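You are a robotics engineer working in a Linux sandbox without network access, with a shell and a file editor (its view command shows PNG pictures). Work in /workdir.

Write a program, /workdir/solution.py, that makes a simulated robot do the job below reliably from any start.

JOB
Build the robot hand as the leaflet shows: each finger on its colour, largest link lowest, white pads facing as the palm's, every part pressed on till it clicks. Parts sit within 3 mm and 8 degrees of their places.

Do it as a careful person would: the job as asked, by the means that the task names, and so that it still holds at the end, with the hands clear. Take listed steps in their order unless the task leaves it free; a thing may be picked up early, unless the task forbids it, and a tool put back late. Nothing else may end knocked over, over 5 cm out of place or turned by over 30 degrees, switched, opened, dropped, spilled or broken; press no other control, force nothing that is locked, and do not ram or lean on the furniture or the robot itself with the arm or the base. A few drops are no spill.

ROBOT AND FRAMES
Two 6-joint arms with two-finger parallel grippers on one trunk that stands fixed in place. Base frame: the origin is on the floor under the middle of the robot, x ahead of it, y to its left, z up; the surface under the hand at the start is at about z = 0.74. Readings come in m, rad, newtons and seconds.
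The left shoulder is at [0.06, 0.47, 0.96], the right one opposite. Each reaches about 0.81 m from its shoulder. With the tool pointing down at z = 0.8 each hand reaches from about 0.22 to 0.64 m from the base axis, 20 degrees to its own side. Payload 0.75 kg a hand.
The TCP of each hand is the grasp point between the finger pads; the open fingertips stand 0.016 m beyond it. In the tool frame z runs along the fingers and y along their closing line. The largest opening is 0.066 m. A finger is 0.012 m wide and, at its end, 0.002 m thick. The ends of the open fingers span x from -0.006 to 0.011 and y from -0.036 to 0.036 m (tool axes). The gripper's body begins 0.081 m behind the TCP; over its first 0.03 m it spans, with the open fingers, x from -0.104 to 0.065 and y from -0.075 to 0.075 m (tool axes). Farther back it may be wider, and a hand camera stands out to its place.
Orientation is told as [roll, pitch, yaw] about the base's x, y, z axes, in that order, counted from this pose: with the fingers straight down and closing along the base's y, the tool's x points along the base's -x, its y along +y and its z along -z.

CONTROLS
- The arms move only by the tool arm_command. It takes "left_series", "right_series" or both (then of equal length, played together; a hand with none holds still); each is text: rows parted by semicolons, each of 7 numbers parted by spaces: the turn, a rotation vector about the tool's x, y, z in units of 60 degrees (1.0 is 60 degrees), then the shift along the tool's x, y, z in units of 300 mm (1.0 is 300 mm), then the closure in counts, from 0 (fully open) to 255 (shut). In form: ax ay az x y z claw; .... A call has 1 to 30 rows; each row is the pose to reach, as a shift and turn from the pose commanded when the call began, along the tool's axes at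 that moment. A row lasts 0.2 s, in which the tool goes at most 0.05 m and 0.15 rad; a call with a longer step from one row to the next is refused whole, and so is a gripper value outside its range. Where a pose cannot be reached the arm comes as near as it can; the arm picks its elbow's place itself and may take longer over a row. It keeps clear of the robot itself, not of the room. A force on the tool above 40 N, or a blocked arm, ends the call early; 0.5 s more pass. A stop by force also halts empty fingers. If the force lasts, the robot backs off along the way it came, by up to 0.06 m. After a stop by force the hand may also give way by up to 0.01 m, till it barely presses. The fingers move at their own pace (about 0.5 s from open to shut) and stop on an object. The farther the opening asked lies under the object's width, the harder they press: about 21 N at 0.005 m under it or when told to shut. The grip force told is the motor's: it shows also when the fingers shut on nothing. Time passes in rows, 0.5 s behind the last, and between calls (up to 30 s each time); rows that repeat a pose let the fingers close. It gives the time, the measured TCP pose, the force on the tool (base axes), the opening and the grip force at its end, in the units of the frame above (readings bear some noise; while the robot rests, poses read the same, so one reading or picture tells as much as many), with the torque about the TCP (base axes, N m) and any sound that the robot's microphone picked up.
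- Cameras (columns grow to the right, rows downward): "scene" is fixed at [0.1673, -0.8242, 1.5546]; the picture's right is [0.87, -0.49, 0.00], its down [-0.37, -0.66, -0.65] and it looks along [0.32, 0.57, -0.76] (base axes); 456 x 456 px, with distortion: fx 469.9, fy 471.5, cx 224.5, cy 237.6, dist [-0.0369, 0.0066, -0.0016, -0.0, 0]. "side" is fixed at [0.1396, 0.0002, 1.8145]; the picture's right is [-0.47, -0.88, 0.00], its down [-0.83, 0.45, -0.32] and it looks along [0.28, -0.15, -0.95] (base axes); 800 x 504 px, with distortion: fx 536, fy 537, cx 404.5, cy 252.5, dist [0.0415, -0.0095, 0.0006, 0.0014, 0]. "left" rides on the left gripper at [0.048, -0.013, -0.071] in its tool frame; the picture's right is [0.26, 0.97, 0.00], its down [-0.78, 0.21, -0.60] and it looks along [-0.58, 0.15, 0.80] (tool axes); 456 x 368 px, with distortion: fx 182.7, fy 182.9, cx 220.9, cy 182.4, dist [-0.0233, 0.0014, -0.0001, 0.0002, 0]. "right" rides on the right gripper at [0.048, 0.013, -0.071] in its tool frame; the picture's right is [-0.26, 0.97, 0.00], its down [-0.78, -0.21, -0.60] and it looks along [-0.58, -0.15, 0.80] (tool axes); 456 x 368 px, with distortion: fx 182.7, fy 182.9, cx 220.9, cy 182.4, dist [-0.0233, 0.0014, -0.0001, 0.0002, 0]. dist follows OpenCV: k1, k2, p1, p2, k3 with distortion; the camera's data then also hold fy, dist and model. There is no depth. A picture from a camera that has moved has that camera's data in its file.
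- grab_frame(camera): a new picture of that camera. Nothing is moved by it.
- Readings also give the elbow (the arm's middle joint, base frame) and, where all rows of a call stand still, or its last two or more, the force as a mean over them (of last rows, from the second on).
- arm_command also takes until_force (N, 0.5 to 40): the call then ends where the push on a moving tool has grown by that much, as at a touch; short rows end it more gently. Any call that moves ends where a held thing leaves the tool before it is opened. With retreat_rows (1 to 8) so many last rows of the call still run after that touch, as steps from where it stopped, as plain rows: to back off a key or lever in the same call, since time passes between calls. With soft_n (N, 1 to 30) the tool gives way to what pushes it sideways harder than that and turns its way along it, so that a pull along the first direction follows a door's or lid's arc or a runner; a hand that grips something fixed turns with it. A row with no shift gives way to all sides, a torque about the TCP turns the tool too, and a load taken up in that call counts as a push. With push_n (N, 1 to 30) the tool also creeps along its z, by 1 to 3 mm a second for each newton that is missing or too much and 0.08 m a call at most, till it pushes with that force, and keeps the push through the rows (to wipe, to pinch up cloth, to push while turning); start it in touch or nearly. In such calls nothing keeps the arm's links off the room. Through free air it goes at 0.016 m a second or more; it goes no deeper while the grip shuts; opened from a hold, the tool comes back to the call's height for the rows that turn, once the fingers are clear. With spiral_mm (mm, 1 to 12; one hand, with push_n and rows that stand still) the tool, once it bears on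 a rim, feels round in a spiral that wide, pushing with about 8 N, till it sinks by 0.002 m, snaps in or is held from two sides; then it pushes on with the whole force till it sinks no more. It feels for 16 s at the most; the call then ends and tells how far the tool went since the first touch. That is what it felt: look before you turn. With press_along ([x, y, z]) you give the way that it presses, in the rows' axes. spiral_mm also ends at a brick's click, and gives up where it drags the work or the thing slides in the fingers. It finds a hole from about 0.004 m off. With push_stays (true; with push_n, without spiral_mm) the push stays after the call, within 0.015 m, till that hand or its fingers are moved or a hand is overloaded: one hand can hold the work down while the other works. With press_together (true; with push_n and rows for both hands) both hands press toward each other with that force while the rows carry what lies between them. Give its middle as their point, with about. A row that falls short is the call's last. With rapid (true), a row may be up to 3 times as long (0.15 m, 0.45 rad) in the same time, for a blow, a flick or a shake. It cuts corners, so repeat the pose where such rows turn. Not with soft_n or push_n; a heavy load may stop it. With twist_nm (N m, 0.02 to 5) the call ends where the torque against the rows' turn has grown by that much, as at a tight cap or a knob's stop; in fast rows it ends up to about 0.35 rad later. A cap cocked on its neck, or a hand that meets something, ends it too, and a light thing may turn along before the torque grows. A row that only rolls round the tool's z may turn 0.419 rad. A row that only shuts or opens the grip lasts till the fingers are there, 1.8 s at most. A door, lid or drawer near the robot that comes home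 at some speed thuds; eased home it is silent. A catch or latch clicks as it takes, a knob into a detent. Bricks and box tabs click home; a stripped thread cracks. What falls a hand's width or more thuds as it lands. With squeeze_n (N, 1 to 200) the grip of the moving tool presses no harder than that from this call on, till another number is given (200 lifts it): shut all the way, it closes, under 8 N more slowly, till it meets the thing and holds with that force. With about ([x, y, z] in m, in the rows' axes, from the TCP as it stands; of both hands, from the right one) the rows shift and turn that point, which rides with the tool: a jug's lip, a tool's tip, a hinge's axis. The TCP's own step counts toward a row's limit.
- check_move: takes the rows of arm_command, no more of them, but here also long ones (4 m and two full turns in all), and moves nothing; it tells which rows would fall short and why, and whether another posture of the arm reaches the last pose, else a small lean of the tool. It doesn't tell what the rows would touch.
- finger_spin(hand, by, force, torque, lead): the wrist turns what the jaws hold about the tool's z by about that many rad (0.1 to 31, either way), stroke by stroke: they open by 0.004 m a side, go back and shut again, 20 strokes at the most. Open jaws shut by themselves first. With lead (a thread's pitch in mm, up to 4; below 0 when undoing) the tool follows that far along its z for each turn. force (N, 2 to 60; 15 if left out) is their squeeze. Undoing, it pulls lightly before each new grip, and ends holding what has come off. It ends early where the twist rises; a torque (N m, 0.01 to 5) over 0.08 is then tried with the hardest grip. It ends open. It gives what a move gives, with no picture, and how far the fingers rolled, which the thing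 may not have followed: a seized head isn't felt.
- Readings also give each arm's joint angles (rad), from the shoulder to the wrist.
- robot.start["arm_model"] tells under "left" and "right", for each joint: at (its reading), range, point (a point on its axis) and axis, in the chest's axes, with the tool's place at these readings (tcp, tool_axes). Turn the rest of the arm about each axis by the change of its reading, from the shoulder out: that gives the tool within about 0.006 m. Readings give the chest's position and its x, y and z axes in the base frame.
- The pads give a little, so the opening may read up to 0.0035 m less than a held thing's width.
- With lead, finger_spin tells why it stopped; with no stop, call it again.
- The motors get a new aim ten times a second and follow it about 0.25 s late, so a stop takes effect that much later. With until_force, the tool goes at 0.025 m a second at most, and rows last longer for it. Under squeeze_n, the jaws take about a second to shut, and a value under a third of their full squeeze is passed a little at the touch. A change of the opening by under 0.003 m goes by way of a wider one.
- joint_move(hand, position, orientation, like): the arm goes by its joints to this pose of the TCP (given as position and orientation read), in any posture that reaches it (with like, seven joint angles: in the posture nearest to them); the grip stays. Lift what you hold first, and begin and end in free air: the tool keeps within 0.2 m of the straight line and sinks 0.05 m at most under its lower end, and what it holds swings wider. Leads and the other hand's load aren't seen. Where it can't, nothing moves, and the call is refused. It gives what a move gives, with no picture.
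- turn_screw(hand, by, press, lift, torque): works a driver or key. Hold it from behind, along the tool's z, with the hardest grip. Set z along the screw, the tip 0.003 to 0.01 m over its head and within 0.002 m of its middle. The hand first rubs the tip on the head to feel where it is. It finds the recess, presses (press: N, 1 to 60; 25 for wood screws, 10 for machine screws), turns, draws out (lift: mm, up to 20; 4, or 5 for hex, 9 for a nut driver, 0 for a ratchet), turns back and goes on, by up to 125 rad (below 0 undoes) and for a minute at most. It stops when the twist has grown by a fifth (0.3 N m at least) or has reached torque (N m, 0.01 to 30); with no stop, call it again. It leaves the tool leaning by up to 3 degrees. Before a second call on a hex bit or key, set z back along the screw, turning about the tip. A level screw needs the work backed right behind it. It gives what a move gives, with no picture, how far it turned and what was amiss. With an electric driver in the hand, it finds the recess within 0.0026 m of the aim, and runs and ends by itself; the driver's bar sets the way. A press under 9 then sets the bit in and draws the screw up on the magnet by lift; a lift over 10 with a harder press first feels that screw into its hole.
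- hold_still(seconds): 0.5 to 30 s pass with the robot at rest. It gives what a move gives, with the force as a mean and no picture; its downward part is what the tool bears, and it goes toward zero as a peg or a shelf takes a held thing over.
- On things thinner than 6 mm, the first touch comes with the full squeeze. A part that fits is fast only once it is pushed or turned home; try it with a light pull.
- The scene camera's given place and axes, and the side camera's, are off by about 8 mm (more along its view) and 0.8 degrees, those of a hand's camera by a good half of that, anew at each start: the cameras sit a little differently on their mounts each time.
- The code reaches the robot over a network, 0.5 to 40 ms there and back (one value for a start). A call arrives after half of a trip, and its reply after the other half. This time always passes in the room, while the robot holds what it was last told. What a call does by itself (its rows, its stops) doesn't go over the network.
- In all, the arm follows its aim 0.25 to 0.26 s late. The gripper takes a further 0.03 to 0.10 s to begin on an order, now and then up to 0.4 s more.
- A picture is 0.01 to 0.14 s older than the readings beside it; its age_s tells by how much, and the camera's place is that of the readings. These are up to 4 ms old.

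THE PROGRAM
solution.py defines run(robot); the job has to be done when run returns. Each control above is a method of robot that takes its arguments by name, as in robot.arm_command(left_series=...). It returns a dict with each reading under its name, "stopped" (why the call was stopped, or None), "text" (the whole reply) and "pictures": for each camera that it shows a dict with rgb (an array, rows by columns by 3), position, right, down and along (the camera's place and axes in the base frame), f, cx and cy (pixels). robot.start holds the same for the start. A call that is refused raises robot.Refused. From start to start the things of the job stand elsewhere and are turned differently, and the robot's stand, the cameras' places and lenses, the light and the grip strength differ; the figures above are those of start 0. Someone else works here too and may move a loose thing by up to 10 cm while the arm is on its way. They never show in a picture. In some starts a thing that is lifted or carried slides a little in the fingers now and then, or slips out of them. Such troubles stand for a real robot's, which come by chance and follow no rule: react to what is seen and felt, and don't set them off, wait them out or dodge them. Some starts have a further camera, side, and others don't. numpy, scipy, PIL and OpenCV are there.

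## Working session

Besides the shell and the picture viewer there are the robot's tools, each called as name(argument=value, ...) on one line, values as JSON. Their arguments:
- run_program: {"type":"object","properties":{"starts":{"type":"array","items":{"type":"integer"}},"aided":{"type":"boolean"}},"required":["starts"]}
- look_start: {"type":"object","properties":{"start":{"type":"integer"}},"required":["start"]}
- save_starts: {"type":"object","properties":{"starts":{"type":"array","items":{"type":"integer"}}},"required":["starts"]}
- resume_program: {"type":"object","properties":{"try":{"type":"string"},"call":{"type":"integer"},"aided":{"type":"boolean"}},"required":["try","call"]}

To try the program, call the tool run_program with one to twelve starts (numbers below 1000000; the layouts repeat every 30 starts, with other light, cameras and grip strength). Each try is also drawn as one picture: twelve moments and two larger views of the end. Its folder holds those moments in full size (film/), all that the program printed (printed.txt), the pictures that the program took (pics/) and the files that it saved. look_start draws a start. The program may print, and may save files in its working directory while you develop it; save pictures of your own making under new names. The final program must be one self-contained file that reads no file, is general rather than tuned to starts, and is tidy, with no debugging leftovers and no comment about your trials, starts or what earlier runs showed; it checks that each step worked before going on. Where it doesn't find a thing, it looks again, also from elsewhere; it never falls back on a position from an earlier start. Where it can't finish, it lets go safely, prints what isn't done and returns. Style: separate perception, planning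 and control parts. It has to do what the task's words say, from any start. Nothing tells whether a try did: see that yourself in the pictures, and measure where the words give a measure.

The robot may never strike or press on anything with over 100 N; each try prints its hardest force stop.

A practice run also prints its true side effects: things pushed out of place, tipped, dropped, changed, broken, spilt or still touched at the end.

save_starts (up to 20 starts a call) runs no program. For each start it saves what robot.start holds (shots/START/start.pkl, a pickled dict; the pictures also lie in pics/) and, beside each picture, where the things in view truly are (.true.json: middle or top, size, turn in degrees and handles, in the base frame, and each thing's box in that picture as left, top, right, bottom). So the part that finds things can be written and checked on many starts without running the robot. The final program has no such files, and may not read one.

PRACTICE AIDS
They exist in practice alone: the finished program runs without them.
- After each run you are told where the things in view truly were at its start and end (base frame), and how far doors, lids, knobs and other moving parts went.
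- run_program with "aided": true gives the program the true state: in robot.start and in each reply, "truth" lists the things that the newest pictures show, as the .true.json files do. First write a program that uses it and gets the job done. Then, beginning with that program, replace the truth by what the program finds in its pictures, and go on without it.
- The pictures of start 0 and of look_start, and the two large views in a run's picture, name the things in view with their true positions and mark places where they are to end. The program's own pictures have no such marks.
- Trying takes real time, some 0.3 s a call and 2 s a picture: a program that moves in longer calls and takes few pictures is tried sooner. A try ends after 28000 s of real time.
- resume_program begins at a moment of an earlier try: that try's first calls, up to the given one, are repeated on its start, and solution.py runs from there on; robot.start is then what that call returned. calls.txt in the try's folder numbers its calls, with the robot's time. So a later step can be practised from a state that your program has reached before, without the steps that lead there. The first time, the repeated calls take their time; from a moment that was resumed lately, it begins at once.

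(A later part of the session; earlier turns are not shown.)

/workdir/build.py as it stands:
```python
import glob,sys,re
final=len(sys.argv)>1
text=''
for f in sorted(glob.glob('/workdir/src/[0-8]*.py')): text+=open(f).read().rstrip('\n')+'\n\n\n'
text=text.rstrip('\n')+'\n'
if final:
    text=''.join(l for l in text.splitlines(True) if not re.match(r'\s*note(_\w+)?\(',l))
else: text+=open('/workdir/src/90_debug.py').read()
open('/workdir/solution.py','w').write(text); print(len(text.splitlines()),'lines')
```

run_program(starts=[9,29,2], aided=true)

```text
start 9: the program ran to its end; ended at 982 s after 595 calls; force stops 0; side effects: none; picture: runs/022_start9/film.png
truly, at the start (base frame, m): red knuckle middle [0.315, -0.304, 0.768], turned -124.0 degrees; red long link middle [0.36, -0.46, 0.763], turned -76.0 degrees; red short link middle [0.536, -0.293, 0.758], turned 102.0 degrees; fingertip middle [0.465, 0.003, 0.755], turned -82.0 degrees; green knuckle middle [0.389, 0.054, 0.768], turned -99.0 degrees; green long link middle [0.481, -0.266, 0.763], turned 40.0 degrees; green short link middle [0.309, -0.224, 0.758], turned -31.0 degrees; fingertip middle [0.308, -0.113, 0.755], turned 145.0 degrees; blue knuckle middle [0.571, -0.118, 0.768], turned -100.0 degrees; blue long link middle [0.552, -0.355, 0.763], turned -129.0 degrees; blue short link middle [0.624, 0.011, 0.758], turned -138.0 degrees; fingertip middle [0.376, 0.118, 0.755], turned 135.0 degrees; yellow knuckle middle [0.651, 0.235, 0.768], turned -155.0 degrees; yellow long link middle [0.488, -0.398, 0.763], turned 136.0 degrees; yellow short link middle [0.376, -0.163, 0.758], turned 144.0 degrees; fingertip middle [0.574, -0.225, 0.755], turned -110.0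 degrees
truly, at the end (base frame, m): red knuckle middle [0.477, -0.058, 0.864], turned -91.0 degrees; red long link middle [0.477, -0.059, 0.905], turned -90.0 degrees; red short link middle [0.474, -0.059, 0.935], turned -90.0 degrees; fingertip middle [0.475, -0.059, 0.957], turned -50.0 degrees; green knuckle middle [0.477, -0.11, 0.863], turned -91.0 degrees; green long link middle [0.477, -0.11, 0.904], turned -90.0 degrees; green short link middle [0.474, -0.11, 0.935], turned -90.0 degrees; fingertip middle [0.475, -0.218, 0.914], turned 121.0 degrees; blue knuckle middle [0.477, -0.162, 0.864], turned -90.0 degrees; blue long link middle [0.477, -0.163, 0.905], turned -90.0 degrees; blue short link middle [0.474, -0.163, 0.935], turned -90.0 degrees; fingertip middle [0.475, -0.11, 0.957], turned 68.0 degrees; yellow knuckle middle [0.477, -0.218, 0.821], turned -90.0 degrees; yellow long link middle [0.477, -0.218, 0.862], turned -90.0 degrees; yellow short link middle [0.474, -0.218, 0.892], turned -90.0 degrees; fingertip middle [0.475, -0.163, 0.957], turned -119.0 degrees
The hand is built.

start 29: the program ran to its end; ended at 957 s after 585 calls; force stops 0; side effects: none; picture: runs/022_start29/film.png
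truly, at the start (base frame, m): red knuckle middle [0.354, -0.201, 0.768], turned -46.0 degrees; red long link middle [0.55, -0.225, 0.763], turned -55.0 degrees; red short link middle [0.476, -0.293, 0.758], turned -97.0 degrees; fingertip middle [0.473, 0.078, 0.755], turned 171.0 degrees; green knuckle middle [0.299, -0.105, 0.768], turned 73.0 degrees; green long link middle [0.258, -0.217, 0.763], turned 97.0 degrees; green short link middle [0.542, 0.109, 0.758], turned 151.0 degrees; fingertip middle [0.389, -0.398, 0.755], turned -99.0 degrees; blue knuckle middle [0.296, -0.273, 0.768], turned 83.0 degrees; blue long link middle [0.31, -0.337, 0.763], turned 59.0 degrees; blue short link middle [0.608, 0.163, 0.758], turned 129.0 degrees; fingertip middle [0.337, 0.018, 0.755], turned -1.0 degrees; yellow knuckle middle [0.392, 0.129, 0.768], turned -22.0 degrees; yellow long link middle [0.455, -0.468, 0.763], turned -28.0 degrees; yellow short link middle [0.595, -0.031, 0.758], turned 179.0 degrees; fingertip middle [0.331, 0.341, 0.755], turned 143.0 degrees
truly, at the end (base frame, m): red knuckle middle [0.427, -0.008, 0.864], turned -90.0 degrees; red long link middle [0.427, -0.009, 0.905], turned -90.0 degrees; red short link middle [0.424, -0.009, 0.935], turned -91.0 degrees; fingertip middle [0.425, -0.009, 0.957], turned 155.0 degrees; green knuckle middle [0.427, -0.06, 0.864], turned -90.0 degrees; green long link middle [0.427, -0.06, 0.905], turned -90.0 degrees; green short link middle [0.423, -0.059, 0.935], turned -90.0 degrees; fingertip middle [0.425, -0.168, 0.914], turned -47.0 degrees; blue knuckle middle [0.427, -0.112, 0.863], turned -91.0 degrees; blue long link middle [0.427, -0.112, 0.904], turned -90.0 degrees; blue short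 link middle [0.424, -0.112, 0.935], turned -90.0 degrees; fingertip middle [0.425, -0.112, 0.957], turned 7.0 degrees; yellow knuckle middle [0.427, -0.168, 0.82], turned -91.0 degrees; yellow long link middle [0.427, -0.168, 0.861], turned -91.0 degrees; yellow short link middle [0.424, -0.168, 0.892], turned -90.0 degrees; fingertip middle [0.424, -0.059, 0.957], turned -25.0 degrees
The hand is built.

start 2: the program ran to its end; ended at 1419 s after 901 calls; force stops 0; side effects: hand yellow tip is still touched; picture: runs/022_start2/film.png
truly, at the start (base frame, m): red knuckle middle [0.583, -0.237, 0.768], turned -70.0 degrees; red long link middle [0.314, -0.233, 0.763], turned 16.0 degrees; red short link middle [0.566, -0.3, 0.758], turned 100.0 degrees; fingertip middle [0.349, 0.044, 0.755], turned 129.0 degrees; green knuckle middle [0.481, 0.172, 0.768], turned -56.0 degrees; green long link middle [0.39, -0.303, 0.763], turned 130.0 degrees; green short link middle [0.379, -0.095, 0.758], turned 113.0 degrees; fingertip middle [0.425, -0.467, 0.755], turned -65.0 degrees; blue knuckle middle [0.371, -0.246, 0.768], turned -100.0 degrees; blue long link middle [0.326, -0.047, 0.763], turned 77.0 degrees; blue short link middle [0.591, -0.02, 0.758], turned -56.0 degrees; fingertip middle [0.382, 0.396, 0.755], turned 140.0 degrees; yellow knuckle middle [0.474, 0.303, 0.768], turned 141.0 degrees; yellow long link middle [0.306, -0.342, 0.763], turned 172.0 degrees; yellow short link middle [0.539, 0.174, 0.758], turned -166.0 degrees; fingertip middle [0.58, 0.095, 0.755], turned 94.0 degrees
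truly, at the end (base frame, m): red knuckle middle [0.477, 0.042, 0.864], turned -89.0 degrees; red long link middle [0.476, 0.043, 0.905], turned -90.0 degrees; red short link middle [0.472, 0.043, 0.935], turned -91.0 degrees; fingertip middle [0.475, -0.062, 0.957], turned 77.0 degrees; green knuckle middle [0.478, -0.01, 0.864], turned -90.0 degrees; green long link middle [0.478, -0.01, 0.905], turned -89.0 degrees; green short link middle [0.474, -0.01, 0.935], turned -90.0 degrees; fingertip middle [0.476, -0.116, 0.915], turned -129.0 degrees; blue knuckle middle [0.477, -0.062, 0.863], turned -90.0 degrees; blue long link middle [0.478, -0.062, 0.904], turned -89.0 degrees; blue short link middle [0.474, -0.062, 0.935], turned -89.0 degrees; fingertip middle [0.475, -0.01, 0.957], turned -28.0 degrees; yellow knuckle middle [0.478, -0.118, 0.821], turned -90.0 degrees; yellow long link middle [0.478, -0.117, 0.862], turned -90.0 degrees; yellow short link middle [0.475, -0.116, 0.892], turned -90.0 degrees; fingertip middle [0.473, 0.043, 0.958], turned -62.0 degrees
o
    arm.set_jaws(arm.grasp.gap); _dump('tag', 'open', None, arm.force); arm.picture()
    ~~~~~~~~~~~~^^^^^^^^^^^^^^^
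  File "solution.py", line 1660, in set_jaws
    self.send([self.command], SLOW)
    ~~~~~~~~~^^^^^^^^^^^^^^^^^^^^^^
  File "solution.py", line 1570, in send
    reply = self.call(self.robot.arm_command, **{f"{self.side}_series": series})
  File "solution.py", line 1510, in call
    reply = control(**arguments)
  File "solution.py", line 2255, in f
    if _S['n'] > 900: raise RuntimeError('call cap')
                      ^^^^^^^^^^^^^^^^^^^^^^^^^^^^^^
RuntimeError: call cap
```

```bash
cd /workdir; python build.py; cat t29.out | cut -c1-170; python t66.py 022 | cut -c1-210;  grep -E "STEP|MISHAP|replanned|doubt|gone|lean|END|reach" runs/022_start2/log.txt | cut -c6-170 | tail -42
```

```text
2265 lines
0 worst 2.9 t 7  | R30 R0 l0> R0 R0 | R0 R15 R0 R0 | R0 R15 l15> R0 R0 | R0 R0 R15 L42
1 worst 2.6 t 35  | [fi 1.8/15.5 15 c4.8] l0> R15 R0 L42 R30 | R0 R15 R15 r42> R30 | r30> R0 R15 L42 R30 | R0 R15 L42 r30> R30
2 worst 2.6 t 18  | [sh 14.8/inf 35* c9.9] l30> R0 R15 L30 R30 | R0 R15 R30 R42 | l15> R15 R30 R30 R42 | R0 R30 L30 l30> L30
3 worst 2.1 t 13  | [fi inf/inf 47 c7.6] l0> R15 R15 r0> R30 R30 | R0 r15> R15 R30 R42 | l0> R15 R30 L42 R42 | R15 R15 R30 L30
4 worst 2.5 t 10  | l15> R0 R0 L42 R15 | R0 R15 R0 R15 | l0> R0 R15 L42 R15 | R0 R15 L42 L30
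5 worst 3.7 t 13  | [sh 0.9/inf 30 c4.1] l15> R0 R0 L42 R0 | R0 R0 R0 R15 | R0 R15 L42 R15 | R0 R0 R42 L52
6 worst 2.0 t 14  | L30 R0 L15 R15 | R0 r30> R0 R15 R15 | L30 L30 L15 L0 | R0 L30 L15 L15
7 worst 2.2 t 10  | [sh 1.0/inf 30 c4.2] l0> R30 R30 l15> R30 R15 | R0 r30> R0 R15 R15 | R0 l0> R0 R15 R15 | R0 R15 R30 l0> R15
8 worst 3.0 t 9  | l30> R0 R15 L15 L15 | R0 r15> R15 r15> L15 L0 | L30 L30 R30 R42 | R15 R15 L15 L0
9 worst 2.6 t 18  | l30> R0 R15 R15 R30 | R0 R0 R30 R15 | R0 l42> R15 R15 R15 | R0 R15 R42 L42
10 worst 2.2 t 17  | R15 R15 L42 R0 | R0 R0 R0 R15 | r52> R0 R15 R15 R0 | R0 R0 R0 L42
11 worst 3.4 t 6  | [sh 1.6/inf 15 c4.6] l0> R15 R15 R0 R0 | R0 R0 R0 R0 | R0 R30 l15> R15 R42 | R0 R0 R0 R15
12 worst 2.3 t 46  | l0> R0 R0 R0 R15 | R0 R0 R15 R15 | R42 L42 R30 r30> R15 | R15 R15 L30 r15> R15
13 worst 3.3 t 11  | [sh inf/inf 22 c5.9] l15> R0 R0 l15> R15 R15 | R0 l15> R0 R15 R15 | R15 R0 l0> R15 R15 | R0 R15 L52 L42
14 worst 3.0 t 9  | [lo 0.0/2.6 0 c3.1] l0> R0 R0 L42 R15 | R0 R0 R0 R15 | R0 R15 l30> R0 R0 | R0 R0 R15 L30
15 worst 2.0 t 12  | L30 R15 L15 r0> L0 | R0 R15 R30 r15> L0 | L30 L30 L15 l15> L15 | R0 L30 L15 L15
16 worst 2.0 t 13  | [lo 0.0/2.9 0 c3.1] R15 R0 R15 R0 | R15 R0 R0 R0 | l0> R15 l0> R15 L42 R0 | R0 R0 R0 R15
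17 worst 2.5 t 10  | l0> R0 R0 R30 R0 | R0 R0 R0 R0 | R0 l15> R0 L42 R0 | R0 R15 L42 R42
18 worst 2.0 t 21  | [kn 0.7/12.5 15 c3.8] L15 L0 L0 L0 | L15 R42 L15 L0 | l15> L15 L0 L0 r0> L0 | L15 L15 L15 r15> L0
19 worst 2.1 t 28  | R15 R0 R15 R0 | R15 R0 R15 R15 | R15 l0> R0 R0 R0 | R30 l0> R0 L42 L30
20 worst 2.3 t 7  | L15 r0> L0 r15> L0 r15> L0 | R15 R42 L0 r0> L0 | L15 L15 L15 r30> L0 | L15 L0 L0 r0> L0
21 worst 2.3 t 23  | l0> R0 R15 l42> R15 R30 | R0 R15 R15 R30 | r30> R0 l0> R15 R15 r15> R30 | R0 l0> R15 L42 l0> R30
22 worst 2.5 t 8  | l0> R0 R0 R15 R15 | R15 R0 R15 R15 | l0> R0 L42 L30 R42 | R0 R15 R15 L30
23 worst 2.0 t 8  | L30 r30> R15 L15 L0 | R0 R15 r0> L15 R42 | L30 L30 L15 L15 | R0 L30 L15 L0
24 worst 2.0 t 28  | L15 L0 L0 L0 | R15 r0> L0 r0> L0 L30 | L15 L0 L0 r15> L0 | L15 L15 L30 L30
25 worst 2.4 t 14  | l30> R0 R15 l15> R30 r15> L15 | R0 R15 R30 R42 | l0> R15 l0> R15 r15> R30 R42 | R15 R30 L30 L15
26 worst 2.2 t 21  | [kn 0.0/3.4 0 c3.1] R0 R15 R15 R0 | R0 R0 R0 r30> R0 | l30> R0 R0 L42 R0 | R0 R0 R15 l15> R0
27 worst 2.8 t 32  | L15 R15 L15 L30 | R0 R15 R30 r15> L15 | L30 l15> L15 L15 R42 | R15 L0 L0 L30
28 worst 1.6 t 15  | R0 R0 R0 R0 | R15 R15 R0 R0 | R0 R30 R15 R0 | R0 R0 R15 R30
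29 worst 3.6 t 14  | [sh inf/inf 33* c7.7] R30 R0 R15 L52 | R0 R0 R15 R15 | R0 l15> R0 l15> R15 R15 | R0 R15 L30 L30
{'knuckle': (11, 13), 'long': (12, 12), 'short': (11, 12), 'fingertip': (12, 14)}
2_start2 c144 0 no  green knuckle left 0 tilt -30 h 27 None Fa [ 0.8 -0.6] [-0.1 -0.1 16. ] [ 1.6 -1.7 14.4] [ 5.7  0.1 14.6] 
2_start2 c155 1 no  green knuckle left 0 tilt -30 h 27 None Fa [ 7.3 -6.2] [-0.2  0.7 15.7] [-1.2 -2.2 12.8] [-0.3 -3.1 12.6] 
2_start2 c168 2 no  green knuckle left 0 tilt -30 h 27 None Fa [ 0.7 -0.9] [-0.8  1.1 15.3] [ 2.3 -1.4 18.5] [ 1.7 -0.8 12.6] [ 1.6 -0.4 12.7] 
2_start2 c179 3 no  green knuckle left 0 tilt -30 h 27 None Fa [ 0.6 -1.1] [-0.2  0.9 15.4] [ 1.4 -1.4 12.6] [ 6.2 -1.1 12.6] 
2_start2 c190 4 no  green knuckle left 0 tilt -30 h 27 None Fa [ 1.4 -0.3] [ 1.1 -0.2 15.9] [ 0.7 -1.5 12.2] [ 7.   2.1 12.3] 
2_start2 c201 5 no  green knuckle left 0 tilt -30 h 27 None Fa [ 0.8 -1.2] [ 0.9 -0.1 15.2] [ 1.  -0.6 12.3] [ 4.5 -0.7 12.6] 
2_start2 c212 6 no  green knuckle left 0 tilt -30 h 27 None Fa [ 6.8 -6.7] [-0.2 -0.2 16.5] [ 2.1 -1.8 17.4] [ 7.4  4.1 12.5] 
2_start2 c640 0 no  fingertip left 0 tilt -30 h 16 0.86 Fa [-1.2  2.4] [-2.1 -0.5 12.5] [-0.1 -0.7 12.3] [ 1.6 -1.5 12.3] 
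2_start2 c651 1 no  fingertip left 0 tilt -30 h 16 0.86 Fa [ 4.5 -4.9] [ 0.5 -0.4 18.1] [ 1.5 -1.2 12.8] [ 3.7 -1.2 13.2] 
2_start2 c660 2 no  fingertip left 0 tilt -30 h 16 0.81 Fa [ 0.2 -0.4] [ 0.9 -0.3 12.3] [-0.1 -1.5 12.5] [ 2.2 -1.8 12.3] 
2_start2 c673 3 no  fingertip left 0 tilt -30 h 16 0.83 Fa [-0.1 -0.1] [ 0.9  1.  14.8] [ 0.7 -0.7 12.6] [ 3.9  0.6 12.9] 
2_start2 c686 4 no  fingertip left 0 tilt -30 h 16 0.75 Fa [-0.8  0.4] [-0.4 -1.1 13.3] [ 1.5 -1.  12.2] [ 2.7 -1.5 12.2] 
2_start2 c695 5 no  fingertip left 0 tilt -30 h 16 0.86 Fa [ 1.1 -1.3] [-0.7 -0.6 12.6] [ 0.6 -1.  12.8] [ 1.7 -0.8 12.9] 
2_start2 c708 6 no  fingertip left 0 tilt -30 h 16 0.87 Fa [ 0.6 -0.1] [-0.7 -1.3 13.1] [-0.1 -1.6 13. ] [ 0.9 -1.4 13. ] 
2_start2 c756 0 no  fingertip left 0 tilt -30 h 16 0.86 Fa [ 3.3 -3.5] [-0.9  1.2 13.5] [ 1.2 -0.7 12.3] [ 1.6 -2.  12.4] 
2_start2 c769 1 no  fingertip left 0 tilt -30 h 16 0.84 Fa [ 0.7 -1.1] [-0.6 -1.8 14.3] [-0.5 -2.6 12.1] [ 0.1 -3.1 12.4] 
2_start2 c782 2 no  fingertip left 0 tilt -30 h 16 0.83 Fa [-0.2 -0.7] [ 0.9  0.5 12.7] [ 2.   1.  12.4] [ 5.1  1.1 12.5] 
2_start2 c793 3 no  fingertip left 0 tilt -30 h 16 0.86 Fa [ 5.  -4.7] [-0.2  1.1 15.7] [ 1.   0.2 12.6] [ 2.6 -1.4 12.5] 
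2_start2 c806 4 no  fingertip left 0 tilt -30 h 16 0.85 Fa [ 1.7 -0.1] [-1.  -2.3 13.9] [ 0.7 -1.2 12.9] [ 2.7 -2.6 12.7] 
2_start2 c815 5 no  fingertip left 0 tilt -30 h 16 0.85 Fa [ 4.4 -4.3] [ 0.5  0.5 17.1] [ 1.4 -0.5 12.5] [ 1.4 -1.5 12.5] 
2_start2 c824 6 no  fingertip left 0 tilt -30 h 16 0.89 Fa [ 5.4 -4.4] [-0.7 -0.  13.3] [ 1.5  0.5 13.2] [ 3.2  0.7 12.3] 
2_start29 c163 0 no  red knuckle left 0 tilt -52 h 35 None Fa [0.9 0.4] [ 0.7 -0.1 16.4] [ 1.7 -0.4 13.1] [ 2.2 -0.8 13.2] 
2_start29 c172 1 OK  red knuckle left 0 tilt -52 h 35 None Fa [ 0.7 -0.7] [-0.5 -0.2 16.1] [-0.8 -2.5  8.7] [-0.6 -2.3  5.1] [-0.7 -2.6  1. ] [-0.5 -2.5  0.7]
2_start29 c348 0 no  blue short right 0 tilt -0 h 14 0.89 Fa [0.1 1.1] [ 0.2 -1.2 15.8] [1.3 1.  8.5] [1.4 2.  8. ] 
2_start29 c357 1 OK  blue short right 0 tilt -0 h 14 0.91 Fa [4.5 3.2] [ 0.2  0.5 21. ] [ 1.8  1.5 14.6] [2.9 1.3 9.4] [2.9 1.5 5.9] [2.5 1.4 4. ]
153.6 c44 p18 STEP blue short link right relay cost 9.2 face -256 tilt -33 h 17 [595.1 -28.5 756.6] ASKEW [-0.95, -0.24, 0.21] upright [  0.  -38.5 -53.1 -42.1]
168.2 c51 p19 replanned (False, np.float64(5.436453064468896))
190.3 c61 p21 STEP yellow knuckle left relay cost 3.4 face 90 tilt -30 h 27 [480.8 293.7 765.6]  upright [  0.  -90.  -84.6 -90. ]
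202.4 c68 p22 replanned (False, np.float64(3.0860917687634273))
219.3 c78 p24 STEP yellow knuckle right final cost -0.6 face -180 tilt -0 h 27 [ 311.9 -124.   767. ]  upright [  0.  -90.  -89.1 -90. ]
249.5 c105 p34 STEP blue knuckle right final cost -0.0 face 90 tilt -15 h 27 [ 373.1 -250.7  766.8]  upright [  0. -90. -90. -90.]
278.9 c131 p43 STEP green knuckle left final cost 1.3 face 0 tilt -30 h 27 [489.9 164.1 767.2]  upright [  0. -90. -90. -90.]
289.2 c138 p44 replanned (True, np.float64(0.5820824507192804))
388.5 c220 p74 replanned (False, np.float64(4.183674276099802))
408.6 c230 p76 STEP green knuckle right final cost 0.5 face -180 tilt -30 h 27 [ 310.7 -124.9  766.7]  upright [  0. -90. -90. -90.]
435.1 c255 p85 STEP red knuckle right final cost 1.5 face -180 tilt -30 h 27 [ 583.5 -244.6  767.3]  upright [  0. -90. -90. -90.]
470.8 c280 p94 STEP yellow long link right final cost -0.2 face -180 tilt -0 h 21 [ 306.9 -347.3  762.8]  upright [  0.  -90.  -75.4 -90. ]
501.6 c307 p103 STEP blue long link right final cost 0.0 face 0 tilt 15 h 21 [330.8 -51.9 762.3]  upright [  0.  -90.  -50.6 -90. ]
537.9 c333 p112 STEP green long link right final cost 0.6 face 0 tilt 30 h 21 [ 390.8 -309.4  763.3]  upright [  0.  -90.  -55.5 -90. ]
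573.7 c359 p121 STEP red long link right final cost 1.3 face 0 tilt 42 h 21 [ 315.9 -238.7  762.8]  upright [  0. -90. -62. -90.]
614.3 c387 p130 STEP yellow short link left relay cost 3.0 face 90 tilt -15 h 14 [547.4 164.3 755.7]  upright [  0.  -69.9 -63.  -65.1]
641.9 c402 p132 STEP yellow short link right final cost -0.3 face -180 tilt -15 h 14 [354.7 -42.2 756.4]  upright [  0.  -67.5 -47.3 -63.3]
670.3 c427 p141 STEP blue short link right final cost 0.5 face 90 tilt -30 h 14 [313.3 120.3 756.5]  upright [  0.  -67.2 -66.7 -64.9]
712.3 c458 p151 STEP green short link right final cost 0.7 face 0 tilt 30 h 14 [ 382.5 -101.9  757.9]  upright [  0.  -66.9 -52.7 -65.7]
753.6 c484 p160 STEP red short link right final cost 2.0 face -180 tilt -42 h 19 [ 566.3 -311.8  757.4]  upright [  0.  -68.9 -50.8 -52.8]
812.3 c520 p173 STEP fingertip right final cost -0.1 face 0 tilt -0 h 12 [ 422.8 -474.   754.2]  upright [0. 0. 0. 0.]
863.3 c552 p185 STEP fingertip right final cost 0.5 face 90 tilt -15 h 12 [354.5  39.  754.1]  upright [0. 0. 0. 0.]
904.0 c582 p195 STEP fingertip left final cost 1.2 face -180 tilt 30 h 16 [392.  393.  754.7]  upright [0. 0. 0. 0.]
944.2 c609 p205 STEP fingertip left relay cost 4.8 face -90 tilt -30 h 16 [587.7  85.  754.5]  upright [0. 0. 0. 0.]
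971.2 c625 p207 STEP fingertip left final cost 0.6 face 0 tilt -30 h 16 [317.6 -88.1 755. ]  upright [0. 0. 0. 0.]
982.7 c632 p208 replanned (True, np.float64(0.23489309642683345))
1111.1 c716 p237 replanned (False, np.float64(4.257474454323099))
1125.3 c725 p239 STEP fingertip left final cost 0.7 face 0 tilt -30 h 16 [ 354.7 -124.   754.6]  upright [0. 0. 0. 0.]
1136.7 c732 p240 replanned (False, np.float64(4.346784728606371))
1157.3 c741 p242 STEP fingertip left final cost 0.7 face 0 tilt -30 h 16 [ 353.4 -124.   755.1]  upright [0. 0. 0. 0.]
1169.0 c748 p243 replanned (True, np.float64(0.06944793591400623))
1294.2 c832 p272 replanned (False, np.float64(4.210649061686088))
1306.1 c841 p274 STEP fingertip left final cost 0.5 face 0 tilt -30 h 16 [ 313.4 -128.4  754. ]  upright [0. 0. 0. 0.]
1317.1 c848 p275 replanned (False, np.float64(4.212829036164882))
1336.1 c857 p277 STEP fingertip left final cost 0.7 face 0 tilt -30 h 16 [ 354.6 -124.4  755. ]  upright [0. 0. 0. 0.]
1398.7 c891 p289 lean red [ 1.  -1.6] [2.8 0.7 0.1] 0.81 [ 1.2 -1.8  0. ] 0.95 [ 0.5 -0.1 -0. ] 0.78
1398.7 c891 p289 lean green [ 0.7 -0.1] [ 1.5  0.  -0. ] 0.74 [ 0.5  0.  -0.1] 0.96 [0.2 1.5 0. ] 0.77
1398.7 c891 p289 lean blue [ 0.7 -0.5] [ 0.8 -1.  -0. ] 0.87 [ 1.  -0.4 -0. ] 0.88 [0.1 1.2 0.1] 0.85
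1398.7 c891 p289 lean yellow [1.9 0.6] [ 2.2  0.  -0.2] 0.96 [2.4 1.1 0.2] 0.85 [ 1.1  2.  -0. ] 0.97
1398.7 c891 p289 STEP fingertip left final cost 2.2 face 0 tilt -30 h 16 [481.   33.4 957.6]  upright [0. 0. 0. 0.]
1419.4 c901 p291 END cpu 342
```

```bash
cd /workdir && ls && wc -l src/*.py && ls runs | tail -8
```

```text
ba.py
build.py
cal.pkl
e1.py
e1.txt
e2.py
e3.py
e4.py
ed.py
err.pkl
exlib.py
exp.py
fing.pkl
fits.pkl
geo.py
hand.pkl
kin.py
leaflets.pkl
lib.py
mk.sh
mkhand.py
o1.txt
o2.txt
palms.pkl
pics
probe2.pkl
proto.py
runs
seatviews.pkl
shots
show.py
solution.py
src
start0
t1.py
t10.py
t11.py
t12.py
t13.py
t14.py
t15.py
t16.py
t17.py
t18.py
t19.py
t2.py
t20.py
t21.py
t22.py
t23.py
t24.py
t25.py
t26.py
t27.py
t28.py
t29.out
t29.py
t3.py
t30.py
t31.py
t32.py
t33.py
t34.py
t35.py
t36.py
t37.py
t38.py
t39.py
t4.py
t40.py
t41.py
t42.py
t43.py
t44.py
t45.py
t46.py
t47.py
t48.py
t49.py
t5.py
t50.py
t51.py
t52.py
t53.py
t54.py
t55.py
t56.py
t57.py
t58.py
t59.py
t6.py
t60.py
t61.py
t62.py
t63.py
t64.py
t65.py
t66.py
t67.pkl
t67.py
t68.py
t69.py
t7.py
t70.py
t71.py
t72.py
t8.py
t9.py
tools.py
v
zoom.py
zoom2.py
   154 src/10_geometry.py
   191 src/20_models.py
   560 src/30_perception.py
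   121 src/35_bench.py
   435 src/40_planning.py
   193 src/50_control.py
   536 src/60_job.py
    67 src/90_debug.py
  2257 total
020_start3
020_start5
020_start7
020_start9
021_start2
022_start2
022_start29
022_start9
```

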